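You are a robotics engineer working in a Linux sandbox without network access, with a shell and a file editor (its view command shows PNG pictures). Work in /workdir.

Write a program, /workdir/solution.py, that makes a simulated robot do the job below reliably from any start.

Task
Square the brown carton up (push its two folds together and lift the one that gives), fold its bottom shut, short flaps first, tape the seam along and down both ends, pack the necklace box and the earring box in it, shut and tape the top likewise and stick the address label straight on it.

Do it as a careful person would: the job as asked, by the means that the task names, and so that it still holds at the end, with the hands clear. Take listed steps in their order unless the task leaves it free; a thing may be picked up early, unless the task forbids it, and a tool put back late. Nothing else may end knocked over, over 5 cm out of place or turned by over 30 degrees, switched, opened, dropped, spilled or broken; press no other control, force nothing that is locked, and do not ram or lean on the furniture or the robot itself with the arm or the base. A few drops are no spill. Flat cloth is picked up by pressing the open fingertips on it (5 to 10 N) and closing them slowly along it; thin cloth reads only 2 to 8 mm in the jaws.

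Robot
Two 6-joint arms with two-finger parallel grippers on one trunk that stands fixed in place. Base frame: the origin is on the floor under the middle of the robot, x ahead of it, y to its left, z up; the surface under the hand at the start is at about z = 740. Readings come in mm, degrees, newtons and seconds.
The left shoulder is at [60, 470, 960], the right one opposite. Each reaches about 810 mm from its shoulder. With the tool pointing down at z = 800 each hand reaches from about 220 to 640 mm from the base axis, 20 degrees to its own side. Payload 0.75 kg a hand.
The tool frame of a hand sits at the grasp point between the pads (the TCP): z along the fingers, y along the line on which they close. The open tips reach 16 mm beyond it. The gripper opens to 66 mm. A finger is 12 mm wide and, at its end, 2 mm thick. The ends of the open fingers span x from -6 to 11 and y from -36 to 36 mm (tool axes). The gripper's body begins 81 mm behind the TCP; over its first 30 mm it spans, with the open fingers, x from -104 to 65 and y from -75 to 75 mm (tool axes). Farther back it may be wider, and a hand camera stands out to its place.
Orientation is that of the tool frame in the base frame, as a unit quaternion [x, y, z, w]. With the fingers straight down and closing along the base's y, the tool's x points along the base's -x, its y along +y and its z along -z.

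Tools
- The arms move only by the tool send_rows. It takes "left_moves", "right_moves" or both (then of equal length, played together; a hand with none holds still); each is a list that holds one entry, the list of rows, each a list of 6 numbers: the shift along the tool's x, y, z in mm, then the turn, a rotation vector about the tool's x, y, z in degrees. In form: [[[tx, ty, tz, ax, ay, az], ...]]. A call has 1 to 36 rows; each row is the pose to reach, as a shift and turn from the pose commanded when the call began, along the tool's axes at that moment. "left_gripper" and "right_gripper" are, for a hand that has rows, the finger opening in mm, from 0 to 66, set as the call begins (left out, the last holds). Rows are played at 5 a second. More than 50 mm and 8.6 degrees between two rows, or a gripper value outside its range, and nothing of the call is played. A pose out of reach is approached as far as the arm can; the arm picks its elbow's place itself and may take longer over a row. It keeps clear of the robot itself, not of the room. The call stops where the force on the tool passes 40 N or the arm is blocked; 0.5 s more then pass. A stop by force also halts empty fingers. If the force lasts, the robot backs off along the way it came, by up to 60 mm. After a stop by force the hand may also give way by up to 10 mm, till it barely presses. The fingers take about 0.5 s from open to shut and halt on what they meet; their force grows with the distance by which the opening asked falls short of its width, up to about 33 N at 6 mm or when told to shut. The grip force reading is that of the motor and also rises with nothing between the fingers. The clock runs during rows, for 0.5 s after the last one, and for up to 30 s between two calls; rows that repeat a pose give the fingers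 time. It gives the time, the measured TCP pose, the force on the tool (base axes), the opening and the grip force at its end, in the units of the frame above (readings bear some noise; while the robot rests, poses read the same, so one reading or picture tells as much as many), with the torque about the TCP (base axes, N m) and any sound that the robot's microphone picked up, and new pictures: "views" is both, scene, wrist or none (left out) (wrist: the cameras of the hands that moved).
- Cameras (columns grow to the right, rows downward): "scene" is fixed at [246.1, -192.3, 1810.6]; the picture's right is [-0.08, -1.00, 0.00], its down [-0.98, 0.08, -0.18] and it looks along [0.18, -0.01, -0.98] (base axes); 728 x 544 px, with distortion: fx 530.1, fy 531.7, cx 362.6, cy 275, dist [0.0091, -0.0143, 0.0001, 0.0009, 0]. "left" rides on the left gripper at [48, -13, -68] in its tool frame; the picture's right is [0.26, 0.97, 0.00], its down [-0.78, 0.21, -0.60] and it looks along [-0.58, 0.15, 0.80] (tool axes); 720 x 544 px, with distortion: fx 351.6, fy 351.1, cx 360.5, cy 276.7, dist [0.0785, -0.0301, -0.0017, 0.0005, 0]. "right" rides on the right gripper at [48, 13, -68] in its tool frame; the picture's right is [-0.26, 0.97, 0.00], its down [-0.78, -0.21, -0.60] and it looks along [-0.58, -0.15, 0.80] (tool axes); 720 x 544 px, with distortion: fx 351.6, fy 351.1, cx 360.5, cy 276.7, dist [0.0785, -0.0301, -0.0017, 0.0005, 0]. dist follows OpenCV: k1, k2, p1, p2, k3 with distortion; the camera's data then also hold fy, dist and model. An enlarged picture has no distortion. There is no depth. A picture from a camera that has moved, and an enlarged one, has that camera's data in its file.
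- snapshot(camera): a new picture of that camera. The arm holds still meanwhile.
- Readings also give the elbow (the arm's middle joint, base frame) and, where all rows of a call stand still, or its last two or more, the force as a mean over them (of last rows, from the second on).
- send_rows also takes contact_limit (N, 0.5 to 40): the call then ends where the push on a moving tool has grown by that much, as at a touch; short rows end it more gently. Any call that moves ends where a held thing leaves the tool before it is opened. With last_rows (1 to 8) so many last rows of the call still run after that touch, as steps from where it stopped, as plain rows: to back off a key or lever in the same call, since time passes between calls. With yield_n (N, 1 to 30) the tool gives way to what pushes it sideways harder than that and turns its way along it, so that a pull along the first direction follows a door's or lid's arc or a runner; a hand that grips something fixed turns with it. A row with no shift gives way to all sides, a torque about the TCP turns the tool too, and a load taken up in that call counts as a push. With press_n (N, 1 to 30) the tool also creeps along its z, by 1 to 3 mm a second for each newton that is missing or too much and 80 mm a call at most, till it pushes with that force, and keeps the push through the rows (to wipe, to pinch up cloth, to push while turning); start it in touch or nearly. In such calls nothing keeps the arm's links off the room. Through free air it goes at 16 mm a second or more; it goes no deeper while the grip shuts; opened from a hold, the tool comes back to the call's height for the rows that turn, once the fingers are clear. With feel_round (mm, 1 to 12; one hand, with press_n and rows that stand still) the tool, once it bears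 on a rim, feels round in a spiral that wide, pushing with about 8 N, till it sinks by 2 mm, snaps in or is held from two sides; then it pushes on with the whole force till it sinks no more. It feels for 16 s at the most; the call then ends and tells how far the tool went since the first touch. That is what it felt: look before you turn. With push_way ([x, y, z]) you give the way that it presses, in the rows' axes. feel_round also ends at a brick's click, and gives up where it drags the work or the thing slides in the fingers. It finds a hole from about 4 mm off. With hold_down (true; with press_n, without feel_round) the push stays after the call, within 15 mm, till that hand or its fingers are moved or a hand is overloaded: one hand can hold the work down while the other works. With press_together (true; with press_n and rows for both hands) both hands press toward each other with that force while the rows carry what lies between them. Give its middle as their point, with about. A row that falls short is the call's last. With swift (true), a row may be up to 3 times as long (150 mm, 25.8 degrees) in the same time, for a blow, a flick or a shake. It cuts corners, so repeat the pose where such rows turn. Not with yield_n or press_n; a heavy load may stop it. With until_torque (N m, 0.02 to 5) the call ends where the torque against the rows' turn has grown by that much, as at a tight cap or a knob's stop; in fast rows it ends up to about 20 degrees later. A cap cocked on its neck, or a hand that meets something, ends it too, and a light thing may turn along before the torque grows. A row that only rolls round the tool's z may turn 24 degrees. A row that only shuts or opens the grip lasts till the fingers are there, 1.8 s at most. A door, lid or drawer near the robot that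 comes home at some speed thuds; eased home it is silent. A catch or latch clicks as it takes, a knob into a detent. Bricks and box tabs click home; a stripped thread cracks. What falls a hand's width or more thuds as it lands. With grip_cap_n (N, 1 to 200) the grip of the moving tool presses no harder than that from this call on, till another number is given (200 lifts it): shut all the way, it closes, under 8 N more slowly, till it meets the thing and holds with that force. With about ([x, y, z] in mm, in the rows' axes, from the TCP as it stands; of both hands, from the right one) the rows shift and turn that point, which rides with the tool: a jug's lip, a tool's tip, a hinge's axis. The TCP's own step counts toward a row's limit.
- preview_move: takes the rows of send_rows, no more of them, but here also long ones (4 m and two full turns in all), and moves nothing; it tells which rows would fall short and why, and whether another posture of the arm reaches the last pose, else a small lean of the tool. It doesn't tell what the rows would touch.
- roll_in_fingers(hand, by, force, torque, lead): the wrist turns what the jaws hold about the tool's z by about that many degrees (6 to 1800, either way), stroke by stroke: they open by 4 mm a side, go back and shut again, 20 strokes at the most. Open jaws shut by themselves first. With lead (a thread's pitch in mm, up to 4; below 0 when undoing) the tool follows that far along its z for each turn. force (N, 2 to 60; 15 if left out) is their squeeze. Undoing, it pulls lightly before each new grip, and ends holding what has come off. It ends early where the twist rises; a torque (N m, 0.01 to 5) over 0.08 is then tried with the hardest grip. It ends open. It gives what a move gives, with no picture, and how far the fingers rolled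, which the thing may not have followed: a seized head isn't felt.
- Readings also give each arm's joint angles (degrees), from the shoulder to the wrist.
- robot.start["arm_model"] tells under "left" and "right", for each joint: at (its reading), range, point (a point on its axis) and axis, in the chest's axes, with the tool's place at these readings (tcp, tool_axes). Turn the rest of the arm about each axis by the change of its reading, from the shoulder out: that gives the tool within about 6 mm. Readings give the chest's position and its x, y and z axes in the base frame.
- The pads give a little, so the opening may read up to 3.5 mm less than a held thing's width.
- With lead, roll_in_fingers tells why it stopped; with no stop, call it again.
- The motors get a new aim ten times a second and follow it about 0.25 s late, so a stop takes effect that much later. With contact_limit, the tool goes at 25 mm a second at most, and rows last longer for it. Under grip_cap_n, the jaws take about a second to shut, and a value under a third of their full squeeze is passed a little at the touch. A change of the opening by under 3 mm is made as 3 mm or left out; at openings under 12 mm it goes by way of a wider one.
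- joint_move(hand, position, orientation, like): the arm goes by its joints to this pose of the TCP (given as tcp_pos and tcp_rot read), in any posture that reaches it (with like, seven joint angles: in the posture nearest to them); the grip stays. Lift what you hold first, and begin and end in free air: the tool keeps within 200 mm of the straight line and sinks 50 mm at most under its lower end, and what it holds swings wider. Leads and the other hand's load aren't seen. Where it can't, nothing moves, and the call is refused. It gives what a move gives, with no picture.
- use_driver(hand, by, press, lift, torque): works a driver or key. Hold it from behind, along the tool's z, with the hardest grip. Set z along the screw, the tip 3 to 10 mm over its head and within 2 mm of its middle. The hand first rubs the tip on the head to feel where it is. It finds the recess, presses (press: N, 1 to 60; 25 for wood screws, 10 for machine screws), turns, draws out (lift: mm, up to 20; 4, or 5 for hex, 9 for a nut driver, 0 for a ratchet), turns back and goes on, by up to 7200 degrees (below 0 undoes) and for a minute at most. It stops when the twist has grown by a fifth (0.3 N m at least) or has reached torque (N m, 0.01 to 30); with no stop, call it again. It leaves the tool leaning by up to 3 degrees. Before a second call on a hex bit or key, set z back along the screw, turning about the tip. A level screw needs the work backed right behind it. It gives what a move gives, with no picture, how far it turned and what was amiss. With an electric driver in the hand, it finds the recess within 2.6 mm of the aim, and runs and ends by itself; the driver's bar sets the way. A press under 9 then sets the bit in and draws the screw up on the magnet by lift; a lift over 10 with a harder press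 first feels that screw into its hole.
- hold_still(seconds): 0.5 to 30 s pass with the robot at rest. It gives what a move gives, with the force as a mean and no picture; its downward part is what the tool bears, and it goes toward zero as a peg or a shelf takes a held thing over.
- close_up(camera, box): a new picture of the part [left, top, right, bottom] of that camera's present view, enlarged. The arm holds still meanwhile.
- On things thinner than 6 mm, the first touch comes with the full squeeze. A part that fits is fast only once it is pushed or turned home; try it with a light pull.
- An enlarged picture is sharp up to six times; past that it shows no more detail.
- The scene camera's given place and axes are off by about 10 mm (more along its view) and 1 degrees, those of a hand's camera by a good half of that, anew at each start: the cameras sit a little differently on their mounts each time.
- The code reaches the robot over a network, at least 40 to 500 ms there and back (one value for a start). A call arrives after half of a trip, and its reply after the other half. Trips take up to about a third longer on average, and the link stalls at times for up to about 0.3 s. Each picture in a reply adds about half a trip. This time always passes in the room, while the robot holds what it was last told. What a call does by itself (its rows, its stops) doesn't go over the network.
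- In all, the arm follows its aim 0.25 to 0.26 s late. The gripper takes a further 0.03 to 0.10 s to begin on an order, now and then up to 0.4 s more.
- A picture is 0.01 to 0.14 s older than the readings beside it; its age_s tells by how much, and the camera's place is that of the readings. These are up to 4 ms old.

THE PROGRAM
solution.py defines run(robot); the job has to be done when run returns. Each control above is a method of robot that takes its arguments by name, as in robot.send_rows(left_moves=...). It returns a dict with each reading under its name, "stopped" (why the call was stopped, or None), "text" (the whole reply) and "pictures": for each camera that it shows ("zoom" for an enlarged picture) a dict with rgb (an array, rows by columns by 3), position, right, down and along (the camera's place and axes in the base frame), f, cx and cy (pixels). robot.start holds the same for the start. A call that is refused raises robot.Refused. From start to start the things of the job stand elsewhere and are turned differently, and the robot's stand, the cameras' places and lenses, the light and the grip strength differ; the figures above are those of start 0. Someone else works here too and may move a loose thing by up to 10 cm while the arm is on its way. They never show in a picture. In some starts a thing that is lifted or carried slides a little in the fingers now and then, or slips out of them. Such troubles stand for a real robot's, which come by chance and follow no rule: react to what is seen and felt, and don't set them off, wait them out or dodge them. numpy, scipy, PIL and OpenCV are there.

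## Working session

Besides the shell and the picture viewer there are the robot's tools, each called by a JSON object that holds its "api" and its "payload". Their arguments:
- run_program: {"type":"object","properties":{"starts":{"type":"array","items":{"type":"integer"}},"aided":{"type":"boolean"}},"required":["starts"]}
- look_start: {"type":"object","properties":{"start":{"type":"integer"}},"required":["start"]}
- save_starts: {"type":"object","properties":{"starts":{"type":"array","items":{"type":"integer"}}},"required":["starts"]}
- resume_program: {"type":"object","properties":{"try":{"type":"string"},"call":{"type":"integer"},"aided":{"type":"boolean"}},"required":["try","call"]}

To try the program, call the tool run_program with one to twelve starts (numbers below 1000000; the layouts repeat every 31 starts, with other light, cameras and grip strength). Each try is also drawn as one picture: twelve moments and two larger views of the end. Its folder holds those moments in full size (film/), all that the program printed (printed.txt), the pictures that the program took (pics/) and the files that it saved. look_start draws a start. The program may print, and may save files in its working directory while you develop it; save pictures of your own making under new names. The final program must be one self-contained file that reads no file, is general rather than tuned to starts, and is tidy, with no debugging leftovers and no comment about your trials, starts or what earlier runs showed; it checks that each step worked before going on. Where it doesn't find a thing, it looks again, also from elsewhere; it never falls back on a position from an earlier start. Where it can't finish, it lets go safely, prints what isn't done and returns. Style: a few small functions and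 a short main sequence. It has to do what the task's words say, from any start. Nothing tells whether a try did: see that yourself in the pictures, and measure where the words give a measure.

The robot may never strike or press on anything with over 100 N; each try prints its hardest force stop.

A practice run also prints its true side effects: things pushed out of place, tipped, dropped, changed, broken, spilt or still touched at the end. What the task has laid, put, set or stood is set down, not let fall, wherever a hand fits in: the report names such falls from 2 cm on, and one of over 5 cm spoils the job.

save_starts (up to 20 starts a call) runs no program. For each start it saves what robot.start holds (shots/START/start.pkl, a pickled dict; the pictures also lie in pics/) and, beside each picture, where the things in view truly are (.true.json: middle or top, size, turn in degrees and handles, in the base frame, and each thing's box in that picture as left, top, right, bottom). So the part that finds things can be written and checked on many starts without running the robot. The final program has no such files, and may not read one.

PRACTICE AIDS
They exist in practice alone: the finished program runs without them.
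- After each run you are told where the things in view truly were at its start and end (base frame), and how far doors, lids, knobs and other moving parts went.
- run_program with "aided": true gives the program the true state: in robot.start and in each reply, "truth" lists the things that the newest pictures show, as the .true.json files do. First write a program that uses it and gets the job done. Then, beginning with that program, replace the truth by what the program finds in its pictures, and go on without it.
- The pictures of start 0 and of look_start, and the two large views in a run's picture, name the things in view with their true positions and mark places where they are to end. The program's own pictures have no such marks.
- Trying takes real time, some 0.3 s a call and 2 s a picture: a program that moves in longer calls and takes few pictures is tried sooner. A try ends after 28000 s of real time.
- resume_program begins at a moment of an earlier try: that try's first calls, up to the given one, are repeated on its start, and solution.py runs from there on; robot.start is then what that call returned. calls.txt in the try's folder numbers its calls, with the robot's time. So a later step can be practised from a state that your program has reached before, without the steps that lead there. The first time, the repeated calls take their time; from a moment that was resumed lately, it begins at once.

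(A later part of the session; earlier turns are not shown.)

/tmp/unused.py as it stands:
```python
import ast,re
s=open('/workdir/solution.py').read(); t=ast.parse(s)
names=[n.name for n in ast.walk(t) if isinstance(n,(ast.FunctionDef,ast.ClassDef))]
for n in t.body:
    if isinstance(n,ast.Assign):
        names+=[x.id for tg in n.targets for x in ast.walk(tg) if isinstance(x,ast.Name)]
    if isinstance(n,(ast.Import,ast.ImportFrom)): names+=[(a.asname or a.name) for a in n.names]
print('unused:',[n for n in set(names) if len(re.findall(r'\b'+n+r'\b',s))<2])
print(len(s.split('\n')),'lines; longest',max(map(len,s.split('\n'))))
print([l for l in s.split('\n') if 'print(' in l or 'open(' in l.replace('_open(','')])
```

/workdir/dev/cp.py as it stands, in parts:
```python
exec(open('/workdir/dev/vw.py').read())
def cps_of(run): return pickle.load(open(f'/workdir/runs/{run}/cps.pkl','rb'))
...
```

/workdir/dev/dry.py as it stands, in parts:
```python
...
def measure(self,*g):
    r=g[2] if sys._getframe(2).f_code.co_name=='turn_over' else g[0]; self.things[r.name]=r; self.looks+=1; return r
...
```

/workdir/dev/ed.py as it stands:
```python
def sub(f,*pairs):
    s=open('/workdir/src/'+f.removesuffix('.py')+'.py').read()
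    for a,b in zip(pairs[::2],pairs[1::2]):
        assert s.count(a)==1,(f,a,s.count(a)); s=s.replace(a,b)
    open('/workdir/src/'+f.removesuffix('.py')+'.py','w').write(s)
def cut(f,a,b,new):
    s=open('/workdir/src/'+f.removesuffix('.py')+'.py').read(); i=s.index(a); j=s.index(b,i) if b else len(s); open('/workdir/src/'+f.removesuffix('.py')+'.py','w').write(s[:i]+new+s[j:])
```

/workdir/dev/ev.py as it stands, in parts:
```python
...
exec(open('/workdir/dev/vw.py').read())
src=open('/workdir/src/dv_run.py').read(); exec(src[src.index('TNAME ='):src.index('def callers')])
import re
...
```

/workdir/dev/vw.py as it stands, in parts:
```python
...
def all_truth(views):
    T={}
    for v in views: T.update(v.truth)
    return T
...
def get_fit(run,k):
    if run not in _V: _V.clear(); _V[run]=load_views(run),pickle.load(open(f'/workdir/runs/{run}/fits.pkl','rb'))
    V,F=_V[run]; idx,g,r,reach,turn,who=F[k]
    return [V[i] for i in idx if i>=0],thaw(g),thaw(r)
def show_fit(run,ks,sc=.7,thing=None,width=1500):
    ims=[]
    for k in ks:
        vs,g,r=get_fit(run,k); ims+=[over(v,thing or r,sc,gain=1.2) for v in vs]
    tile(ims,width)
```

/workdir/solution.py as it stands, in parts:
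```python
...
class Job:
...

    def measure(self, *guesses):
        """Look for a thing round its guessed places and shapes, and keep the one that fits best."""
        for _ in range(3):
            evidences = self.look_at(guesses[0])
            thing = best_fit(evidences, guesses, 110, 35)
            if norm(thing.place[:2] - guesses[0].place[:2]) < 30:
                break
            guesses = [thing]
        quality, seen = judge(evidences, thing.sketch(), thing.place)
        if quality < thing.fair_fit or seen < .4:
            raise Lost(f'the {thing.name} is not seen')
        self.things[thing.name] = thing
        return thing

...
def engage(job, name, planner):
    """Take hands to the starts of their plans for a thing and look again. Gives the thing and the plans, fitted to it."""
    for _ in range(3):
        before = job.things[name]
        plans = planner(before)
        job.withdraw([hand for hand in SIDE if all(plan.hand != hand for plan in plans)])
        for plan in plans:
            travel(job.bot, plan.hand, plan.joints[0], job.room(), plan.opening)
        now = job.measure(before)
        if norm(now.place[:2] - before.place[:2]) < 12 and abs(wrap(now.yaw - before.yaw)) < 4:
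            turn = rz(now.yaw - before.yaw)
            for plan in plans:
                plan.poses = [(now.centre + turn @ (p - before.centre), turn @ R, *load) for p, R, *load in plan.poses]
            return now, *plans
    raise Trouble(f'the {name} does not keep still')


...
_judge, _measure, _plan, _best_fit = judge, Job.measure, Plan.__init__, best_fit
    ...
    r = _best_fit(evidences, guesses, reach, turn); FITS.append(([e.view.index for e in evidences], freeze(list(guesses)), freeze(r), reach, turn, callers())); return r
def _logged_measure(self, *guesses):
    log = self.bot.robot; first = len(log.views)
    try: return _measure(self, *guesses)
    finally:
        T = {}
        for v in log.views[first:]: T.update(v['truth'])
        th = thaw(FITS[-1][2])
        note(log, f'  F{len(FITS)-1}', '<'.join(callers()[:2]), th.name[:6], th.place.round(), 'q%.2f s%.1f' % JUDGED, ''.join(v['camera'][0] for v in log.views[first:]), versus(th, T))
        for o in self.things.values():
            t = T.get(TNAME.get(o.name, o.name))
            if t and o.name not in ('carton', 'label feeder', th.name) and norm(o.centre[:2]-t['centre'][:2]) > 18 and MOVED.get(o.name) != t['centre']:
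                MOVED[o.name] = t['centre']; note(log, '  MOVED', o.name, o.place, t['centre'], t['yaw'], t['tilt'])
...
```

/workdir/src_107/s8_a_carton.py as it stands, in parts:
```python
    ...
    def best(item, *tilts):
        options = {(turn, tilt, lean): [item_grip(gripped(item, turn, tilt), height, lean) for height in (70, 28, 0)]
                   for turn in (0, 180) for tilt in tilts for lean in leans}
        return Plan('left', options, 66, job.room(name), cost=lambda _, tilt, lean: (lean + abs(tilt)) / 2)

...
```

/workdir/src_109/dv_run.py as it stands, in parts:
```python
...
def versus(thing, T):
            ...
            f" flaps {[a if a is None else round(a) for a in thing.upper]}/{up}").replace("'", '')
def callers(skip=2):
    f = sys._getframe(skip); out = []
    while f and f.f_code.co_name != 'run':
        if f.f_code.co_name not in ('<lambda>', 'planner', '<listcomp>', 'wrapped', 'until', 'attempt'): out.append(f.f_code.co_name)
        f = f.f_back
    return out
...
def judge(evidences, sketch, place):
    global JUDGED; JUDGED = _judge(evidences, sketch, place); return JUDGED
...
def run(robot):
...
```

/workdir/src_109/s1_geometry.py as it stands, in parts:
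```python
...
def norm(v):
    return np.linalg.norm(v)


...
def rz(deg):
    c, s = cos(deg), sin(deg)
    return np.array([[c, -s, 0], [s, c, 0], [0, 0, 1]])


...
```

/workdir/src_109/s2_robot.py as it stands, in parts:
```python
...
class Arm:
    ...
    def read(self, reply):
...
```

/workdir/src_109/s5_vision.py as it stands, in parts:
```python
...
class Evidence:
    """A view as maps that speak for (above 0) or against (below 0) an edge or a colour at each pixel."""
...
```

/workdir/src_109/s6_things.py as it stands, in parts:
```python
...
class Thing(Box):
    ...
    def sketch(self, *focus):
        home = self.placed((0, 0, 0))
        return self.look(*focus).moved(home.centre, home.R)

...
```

```bash
cd /workdir; cp sol_109.py solution.py; for r in 116 69 1018; do echo "--- $r"; ./lg 112_start$r 0 3000 | grep -E "seat|roll " | cut -c1-100 | awk '/seat/{print; next} {printf "%s:%s ", $1, $5} END{print ""}'; done; echo; ./lg 112_start116 430 560 XXXX | cut -c1-170; echo; ./lg 112_start1018 470 500 XXXX | cut -c1-170;  ./lg 112_start1018 860 905 XXXX | cut -c1-170
```

```text
--- 116
348 seat [-8.7 0.3 8 ] turn 3.3 q0.56 s2.4 err in gun [-5.2 0.4 -0.5] truth 48 87 [951,1261] F34
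352:1 353:1 354:2 356:1 357:2 385 seat [-6.2 -0 13.4] turn 4.8 q0.66 s5 err in gun [-4.5 5.3 2.4] truth -33 89 [941,1256] F36
394:0 395:2 408:0 409:0 410:4 
--- 69
345 seat [-0.5 0.1 10.8] turn 5.7 q0.53 s2.4 err in gun [-3.9 0.3 -2.4] truth 40 85 [944,1255] F33
349:1 350:1 351:3 353:1 354:1 380 seat [3.5 -0.2 15.5] turn 7 q0.66 s5.2 err in gun [-2.1 5.6 -1.6] truth -26 88 [945,1260] F35
392:0 393:2 406:1 407:0 408:4 697 seat [2.3 0.1 10.5] turn 3.8 q0.53 s2.3 err in gun [-3.2 -0.1 -0.9] truth 35 86 [871,1182] F71
701:1 702:0 703:3 705:1 706:2 734 seat [2.8 0 14.1] turn 5.4 q0.59 s5.2 err in gun [-3.9 5.9 -0.4] truth -40 89 [865,1180] F73
745:1 746:2 758:1 759:1 760:3 
--- 1018
377 seat [0.2 -0.1 11.9] turn 7.4 q0.62 s2.4 err in gun [-2.9 -0.8 0.7] truth 37 83 [943,1255] F36
381:1 382:0 383:2 385:1 386:2 413 seat [6.1 -0.2 11.8] turn 7.3 q0.56 s5.1 err in gun [-3.5 6.7 0.4] truth -64 91 [938,1256] F38
425:0 426:2 439:1 440:1 441:3 778 seat [-0.9 0 11.2] turn 5.8 q0.55 s2.4 err in gun [-2.5 -1.3 1.3] truth 39 84 [871,1183] F81
782:1 783:0 784:3 786:1 787:3 814 seat [0.5 -0 15.1] turn 8.4 q0.59 s5.1 err in gun [-3 7 0.5] truth -33 88 [864,1183] F83
826:1 827:2 840:1 841:1 842:3 

430 plan peer r 29 (0,-90)
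433 taped [58 0 52.2] True view 150
433 taped [108.5 0 28 ] True view 150
433 plan peer l 30 (0,0)
436 taped [-38 0 52.2] True view 151
436 taped [-108.5 0 28 ] True view 151
438 == 4 turn the over
438 TURN_OVER
438 SLIDE_SHUT
438 plan clasp l 13 ([0,10],0)
438 plan clasp r 11 ([-20,35],0)
445 F41 e<clasp [399 -72 -48] q0.63 s0.5 rls err [2.9 1.2 -0.5] yaw -0.2 shear 87/88.6 flaps [90,89,90,86]/[98,91,96,91]
458 F42 l<slide_shut [412 -116 -85] q0.59 s2.5 rls err [3.5 1.3 -0.5] yaw 0.7 shear 88.5/None flaps [90,92,90,86]/[98,91,-,91]
458 plan clasp l 16 (1,0)
458 plan clasp r 4 (1,0)
466 F43 e<clasp [409 -117 -87] q0.55 s0.4 rls err [0.6 0.1 -0.5] yaw -1.2 shear 88.5/88.6 flaps [90,89,90,83]/[98,91,96,91]
466 TROUBLE Lost('the is not seen') ['turn_carton:2477','turn_over:1904','clasp:1841','engage:1375','_logged_measure:2673','measure:1320']
469 views 161 {'brown carton': ([332,-122,866],-86,90),'red tape gun': ([569,-562,769],7,0)}
469 RECOVER
482 F44 find<recover [412 -116 -85] q0.55 s2.6 rls err [3.5 1.4 -0.5] yaw 0.9 shear 88.5/None flaps [90,92,90,89]/[98,91,-,91]
484 F45 find<recover tape g [567 -562 8] q0.71 s0.5 ls no truth
486 F46 find<find_item earrin [417 212 -44] q0.84 s1 rs err [3.7 2.1 0.7]
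486 packed earring box False (array([-324.8,29 ,-108.5]),40,0)
488 F47 find<find_item neckla [316 200 -90] q0.87 s1.4 rs err [2.4 3.9 0 ]
488 packed necklace box False (array([-319.3,-70.8,-110.5]),-5,0)
488 TURN_OVER
488 plan clasp l 16 (1,0)
488 plan clasp r 4 (1,0)
496 F48 e<clasp [410 -119 -85] q0.54 s0.4 rls err [1.7 -1.6 -0.5] yaw 0.6 shear 88.5/88.6 flaps [90,89,90,86]/[98,91,-,91]
496 TROUBLE Lost('the is not seen') ['turn_carton:2477','turn_over:1904','clasp:1841','engage:1375','_logged_measure:2673','measure:1320']
499 views 176 {'brown carton': ([332,-122,866],-86,90),'red tape gun': ([569,-562,769],7,0)}
499 RECOVER
512 F49 find<recover [413 -118 -85] q0.53 s2.6 rls err [4.1 -0.9 -0.5] yaw 0.6 flaps [90,92,90,89]/[98,91,-,91]
514 F50 find<recover tape g [565 -552 -6] q0.74 s0.4 ls no truth
516 F51 find<find_item earrin [417 212 -45] q0.78 s1.1 rs err [3.7 2.2 0.5]
516 packed earring box False (array([-326.5,26.8,-108.5]),40,0)
518 F52 find<find_item neckla [316 197 -90] q0.88 s1.5 rs err [2.4 1.3 0 ]
518 packed necklace box False (array([-320.5,-73 ,-110.5]),-5,0)
518 DRAG_GUN
518 plan drag_gun r 28 (1,0)
523 F53 e<drag_gun tape g [571 -565 7] q0.65 s1 rls err [2 -3.2 0.1]
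523 plan drag_gun r 29 (1,0)
528 F54 e<drag_gun tape g [573 -565 8] q0.61 s0.9 rls err [3.7 -2.5 0.6]
541 F55 find<release_gun tape g [573 -565 8] q0.60 s0.9 rls err [3.8 -2.2 0.3]
542 TURN_OVER
542 plan clasp l 16 (1,0)
542 plan clasp r 5 (1,0)
549 F56 e<clasp [410 -118 -84] q0.55 s0.4 rls err [1.8 -0.5 -0.5] yaw 1.6 shear 90/88.6 flaps [90,89,90,86]/[98,91,-,91]
549 TROUBLE Lost('the is not seen') ['turn_carton:2477','turn_over:1904','clasp:1841','engage:1375','_logged_measure:2673','measure:1320']
552 views 200 {'brown carton': ([332,-122,866],-86,90),'red tape gun': ([569,-563,769],8,0)}
552 RECOVER

475 F43 e<clasp [410 -99 -60] q0.63 s0.5 rls err [9.7 -16.3 -0.5] yaw -9.8 shear 96/88.4 flaps [90,89,90,89]/[94,90,97,91]
475 plan clasp l 15 ([0,10],0)
475 plan clasp r 13 ([-20,13],180)
482 F44 e<clasp [402 -82 -50] q0.71 s0.8 rls err [2.1 0.3 -0.5] yaw 0.4 shear 87/88.4 flaps [90,92,90,89]/[94,90,97,91]
482 plan clasp l 13 ([0,10],0)
482 plan clasp r 11 ([-20,35],0)
489 F45 e<clasp [411 -100 -59] q0.63 s0.5 rls err [11 -16.8 -0.5] yaw -8.5 shear 97.5/88.4 flaps [90,89,90,86]/[94,90,97,91]
489 TROUBLE Trouble('the does not keep still') ['turn_carton:2477','turn_over:1902','bring_carton:2445','slide_shut:1877','move:1873','clasp:1841','en
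492 views 164 {'brown carton': ([340,-131,866],-50,90),'necklace box': ([311,193,755],0,0),'earring box': ([397,226,757],90,0)}
492 RECOVER
861 plan peer r 29 (0,-30)
864 taped [58 0 52.2] True view 300
864 taped [108.5 0 28 ] True view 300
864 plan peer l 30 (0,0)
867 taped [-38 0 52.2] True view 301
867 taped [-108.5 0 28 ] True view 301
869 == 7 put the tape gun back
869 == 8 stick the label on
869 plan laying_plan l 8 ()
869 plan laying_plan l 8 ()
869 plan laying_plan l 6 ()
869 plan laying_plan l 6 ()
869 plan laying_plan l 4 ()
869 plan laying_plan l 4 ()
869 plan laying_plan l 5 ()
869 plan laying_plan l 5 ()
869 plan laying_plan l 5 ()
869 plan laying_plan l 5 ()
869 plan laying_plan l 6 ()
869 plan laying_plan l 6 ()
869 plan laying_plan l 7 ()
869 plan laying_plan l 7 ()
869 plan laying_plan l 7 ()
869 plan laying_plan l 7 ()
869 plan laying_plan l 4 ()
869 plan laying_plan l 4 ()
869 plan laying_plan l 6 ()
869 plan laying_plan l 6 ()
869 plan peeling_plan l -2 (-30,-90)
869 plan laying_plan l 8 ()
869 plan laying_plan l 8 ()
869 plan laying_plan l 6 ()
869 plan laying_plan l 6 ()
869 plan laying_plan l 4 ()
869 plan laying_plan l 4 ()
869 plan laying_plan l 5 ()
869 plan laying_plan l 5 ()
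869 plan laying_plan l 5 ()
869 plan laying_plan l 5 ()
869 plan laying_plan l 6 ()
869 plan laying_plan l 6 ()
869 plan laying_plan l 6 ()
869 plan laying_plan l 6 ()
869 plan laying_plan l 6 ()
869 plan laying_plan l 6 ()
869 plan laying_plan l 4 ()
869 plan laying_plan l 4 ()
869 plan laying_plan l 6 ()
869 plan laying_plan l 6 ()
869 plan peeling_plan l 9 (-45,90)
869 SLIDE_SHUT
869 plan clasp l 11 ([-40,35],180)
869 plan clasp r 15 ([-20,35],0)
878 F88 e<clasp [390 -49 -57] q0.69 s0.3 rls err [2.7 -5.2 0.2] yaw -4.1 shear 91.5/88.4 flaps [90,89,90,89]/[93,91,98,90]
878 TROUBLE Lost('the is not seen') ['stick_label:2503','slide_shut:1877','move:1873','clasp:1841','engage:1375','_logged_measure:2673','measure:1320'
881 views 305 {'brown carton': ([448,4,792],-53,90),'red tape gun': ([555,-558,769],7,0)}
881 RECOVER
894 F89 find<recover [390 -46 -53] q0.70 s2.9 rls err [2.1 -1.7 0.2] yaw 0.1 shear 91.5/None flaps [86,86,98,62]/[-,-,-,-]
895 F90 find<recover tape g [552 -560 7] q0.76 s0.7 l no truth
895 SLIDE_SHUT
895 plan clasp l 11 ([-40,35],180)
895 plan clasp r 15 ([-20,35],0)
904 F91 e<clasp [390 -47 -53] q0.76 s0.3 rls err [1.8 -3 0.2] yaw -0.4 shear 91.5/88.4 flaps [83,83,101,59]/[93,91,98,90]
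904 TROUBLE Lost('the is not seen') ['stick_label:2501','bring_carton:2445','slide_shut:1877','move:1873','clasp:1841','engage:1375','_logged_measure:
```

```bash
cd /workdir; cat > /tmp/t4.py <<'EOF'
exec(open('/workdir/dev/vw.py').read())
src=open('/workdir/src/dv_run.py').read(); exec(src[src.index('TNAME ='):src.index('def callers')])
from multiprocessing import Pool
def err(s):
    m=re.match(r'err \[(.*?)\] yaw (\S+)',s); return (np.array(m[1].split(),float)[:2],float(m[2])) if m else None
def one(run):
    log=open(f'/workdir/runs/{run}/log.txt').read(); out=[]
    allf=[(int(m[1]),m[2],float(m[3]),err(m[4])) for m in re.finditer(r' F(\d+) (\S+) carton .*? s(\d\.\d) \w+ (err.*)',log)]
    es=[e[0] for *_,e in allf if e]
    if not es: return []
    med=np.median(es,0)
    for k,who,s,e in allf:
        if s>.75 or not who.startswith('engage'): continue
        vs,g,r=get_fit(run,k); E=[Evidence(v) for v in vs]; T=all_truth(vs); g=g[0]
        a,b=err(versus(g,T)),err(versus(r,T))
        if not a: continue
        qo,so=judge(E,g.sketch(),g.place); qn,sn=judge(E,r.sketch(),r.place)
        moved=max(judge(E,g.sketch(),g.place+[*d,0])[0] for d in (rz(t)[:2,0]*20 for t in range(0,360,30)))
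        out.append((sn,f'{run[-12:]:>12} F{k:<3} {who[7:17]:10} s{sn:.2f} old q{qo:.2f} e{norm(a[0]-med):4.1f} y{a[1]:+.1f} | new q{qn:.2f} e{norm(b[0]-med):4.1f} y{b[1]:+.1f} | 20mm off q{moved:.2f}'))
    return out
runs=[d.split('/')[-1] for p in ('104','108','112') for d in glob.glob(f'/workdir/runs/{p}_start*')]
with Pool(4) as P: R=sorted(sum(P.map(one,runs),[]))
print(len(R)); print('\n'.join(r[1] for r in R[:60]))
EOF
nproc; timeout 500 python3 /tmp/t4.py; cat > /tmp/t2.py <<'EOF'
exec(open('/workdir/dev/vw.py').read())
show_fit('112_start1018',[43,88],sc=.6)
EOF
python3 /tmp/t2.py
```

```text
2
19
12_start1018 F91  clasp      s0.28 old q0.72 e 0.4 y+0.1 | new q0.76 e 1.2 y-0.4 | 20mm off q0.51
12_start1018 F94  clasp      s0.28 old q0.74 e 0.5 y-0.2 | new q0.70 e 2.5 y-2.8 | 20mm off q0.51
12_start1018 F97  clasp      s0.29 old q0.73 e 0.7 y+0.1 | new q0.74 e 1.2 y-0.3 | 20mm off q0.51
12_start1018 F100 clasp      s0.30 old q0.73 e 0.5 y-0.2 | new q0.74 e 1.5 y-0.5 | 20mm off q0.48
12_start1018 F88  clasp      s0.31 old q0.73 e 0.3 y-0.6 | new q0.69 e 3.3 y-4.1 | 20mm off q0.50
112_start116 F56  clasp      s0.36 old q0.47 e 2.6 y+0.6 | new q0.55 e 1.7 y+1.6 | 20mm off q0.36
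112_start116 F69  clasp      s0.37 old q0.51 e 2.0 y+0.9 | new q0.54 e 2.3 y-0.7 | 20mm off q0.37
112_start116 F61  clasp      s0.37 old q0.47 e 2.1 y+0.6 | new q0.54 e 2.8 y+1.3 | 20mm off q0.39
112_start116 F48  clasp      s0.37 old q0.54 e 1.5 y+0.9 | new q0.54 e 2.8 y+0.6 | 20mm off q0.37
112_start116 F43  clasp      s0.39 old q0.52 e 1.7 y+0.7 | new q0.55 e 1.6 y-1.2 | 20mm off q0.37
112_start116 F41  clasp      s0.47 old q0.52 e 3.0 y-0.7 | new q0.63 e 1.2 y-0.2 | 20mm off q0.35
12_start1018 F43  clasp      s0.50 old q0.70 e 2.2 y-0.1 | new q0.63 e16.3 y-9.8 | 20mm off q0.53
12_start1018 F50  clasp      s0.51 old q0.70 e 1.8 y+0.0 | new q0.71 e 7.9 y-2.8 | 20mm off q0.53
 112_start69 F61  fold_short s0.52 old q0.55 e 0.5 y-0.4 | new q0.56 e 1.0 y+0.1 | 20mm off q0.24
 112_start69 F40  clasp      s0.53 old q0.67 e 1.4 y-0.4 | new q0.62 e 7.9 y-0.1 | 20mm off q0.41
12_start1018 F45  clasp      s0.53 old q0.74 e 2.2 y+0.4 | new q0.63 e17.3 y-8.5 | 20mm off q0.50
 112_start69 F74  tape_near_ s0.63 old q0.70 e 1.0 y+0.1 | new q0.62 e 6.5 y-0.1 | 20mm off q0.35
12_start1018 F71  fold_short s0.69 old q0.69 e 0.3 y+0.0 | new q0.70 e 0.7 y-0.2 | 20mm off q0.22
 112_start69 F23  fold_short s0.70 old q0.47 e 1.2 y+0.0 | new q0.49 e 1.6 y+1.0 | 20mm off q0.31
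```

View /workdir/pics/a.png

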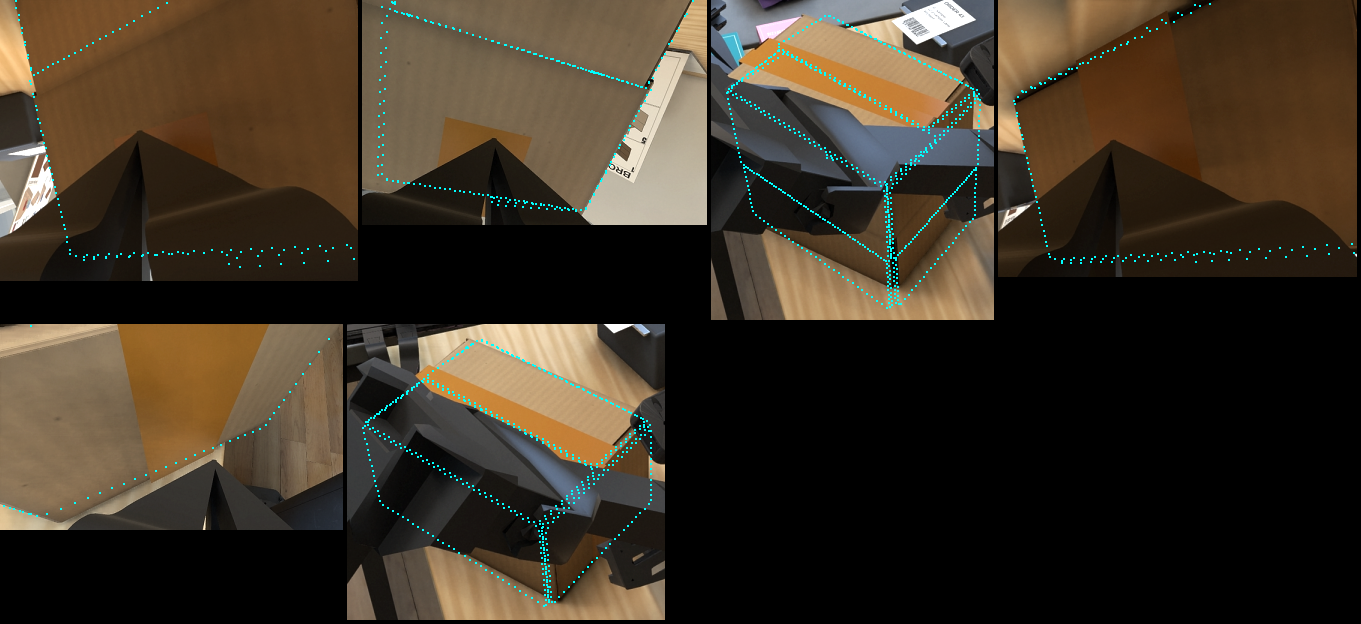

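```bash
cd /workdir; cat > /tmp/e4.py <<'EOF'
exec(open('/workdir/dev/ed.py').read())
sub('s7_senses', '''    def measure(self, *guesses):
        """Look for a thing round its guessed places and shapes, and keep the one that fits best."""
''', '''    def measure(self, *guesses, known=None):
        """Look for a thing round its guessed places and shapes, and keep the one that fits best.

        Where the arms hide most of it, the place it is known at stands if that fits about as well.
        """
''', '''        if quality < thing.fair_fit or seen < .4:
''', '''        if known and .2 < seen < .65 and judge(evidences, known.sketch(), known.place)[0] > max(quality - .12, .42):
            return known
        if quality < thing.fair_fit or seen < .4:
''', "now = job.measure(before)", "now = job.measure(before, known=before)")
sub('dv_run', "def _logged_measure(self, *guesses):", "def _logged_measure(self, *guesses, **k):", "return _measure(self, *guesses)", "return _measure(self, *guesses, **k)")
EOF
python3 /tmp/e4.py; grep -n "measure" dev/dry.py; sed -i 's/def measure(self, *\*\([a-z]*\))/def measure(self, *\1, **k)/; s/def measure(self,\*\([a-z]*\))/def measure(self,*\1,**k)/' dev/dry.py; grep -n "measure\|whole_views\|see_gun" dev/dry.py; ./mks; python3 /tmp/unused.py; timeout 300 python3 dev/dry.py 3 23 2>&1 | tail -8 | cut -c1-200; diff sol_109.py solution.py
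```

```text
41:def measure(self,*g):
43:Job.find=lambda s,t: s.measure(t.variants()[0] if sys._getframe(2).f_code.co_name=='flip_gun' else t)
54:Job.measure=measure
31:                if n=='carton' and (fn not in ('tape_far_half','tape_near_half','roll_on_wall','roll_on_top','land_roller','seat_gun','see_gun_seat','park_gun','take_gun','put_gun_down','drag_gun','flip_gun','peel_label','lay_label','press_label','rise','pick_item','set_item_down')): continue
41:def measure(self, *g, **k):
43:Job.find=lambda s,t: s.measure(t.variants()[0] if sys._getframe(2).f_code.co_name=='flip_gun' else t)
54:Job.measure=measure
55:def see_gun_seat(job): pass
67:def see_gun_seat(job):
unused: []
2589 lines; longest 154
["            print(f'Trying again: {trouble}.')", '            print(f\'Stopped: {trouble}. Not done: {", ".join(what for what, _ in STEPS[done:])}.\')', "    print('The carton is packed, taped and labelled.')"]
3 sq [ 465. -280.  -90.] b [395. -85. -50.] top [395. -40. -50.] t [410. -90. -86.]  staged 1 17s 
     low {} hits {'peel_label.l.label ': -1, 'lay_label.l.carton': 0} draw [] room [30, 30, 19]
23 sq [ 465. -290.  -90.] b [395. -85. -50.] top [395. -50. -50.] t [ 410. -120.  -86.]  staged 2 17s 
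     low {} hits {'peel_label.l.label ': -4, 'lay_label.l.carton': -2} draw [] room [30, 8, 11, 30]
1310,1311c1310,1314
<     def measure(self, *guesses):
<         """Look for a thing round its guessed places and shapes, and keep the one that fits best."""
---
>     def measure(self, *guesses, known=None):
>         """Look for a thing round its guessed places and shapes, and keep the one that fits best.
> 
>         Where the arms hide most of it, the place it is known at stands if that fits about as well.
>         """
1318a1322,1323
>         if known and .2 < seen < .65 and judge(evidences, known.sketch(), known.place)[0] > max(quality - .12, .42):
>             return known
1375c1380
<         now = job.measure(before)
---
>         now = job.measure(before, known=before)
2108a2114,2120
> def across_sight(job):
>     """The least spin of the waiting gun with which the scene camera looks well across the roller's axle."""
>     gun = job.bot.right.held.moved(*job.bot.right.aim)
>     sight = unit(gun.centre - job.bot.whole_views['scene'].eye[0])
>     return min((0, -25, -45), key=lambda spin: lack(.42, abs(sight @ rz(spin) @ gun.R[:, 2])))
> 
> 
2110c2122
<     """See, at two slants, how the gun has slid and turned in the plane between the fingers. It may be pried out of that a little."""
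---
>     """See, at several slants, how the gun has slid and turned in the plane between the fingers. It may be pried out of that a little."""
2112c2124
<     for tilt in (45, 0):
---
>     for tilt, spin in dict.fromkeys([(45, 0), (0, across_sight(job)), (0, 0)]):
2113a2126,2127
>         if spin:
>             job.bot.go('right', (arm.aim[0], rz(spin) @ arm.aim[1]), turn=3)
2191a2206,2210
> def aside(job):
>     """A sideways shift of the roller's tracks, for when two goes have not done it."""
>     return (0, 0, -9, 9)[job.retries % 4]
> 
> 
2195c2214
<     for force, y in ((9.5, 3.5), (11, 10), (12.5, -4)):
---
>     for force, y in zip((9.5, 11, 12.5), np.add((3.5, 10, -4), aside(job))):
2223c2242
<     for force, y in ((10.5, 6.5), (12, 15), (13.5, -3)):
---
>     for force, y in zip((10.5, 12, 13.5), np.add((6.5, 15, -3), aside(job))):
```

```bash
cd /workdir; ./mks; cp solution.py sol_113.py; cp -r src src_113
```

```text
(no output)
```

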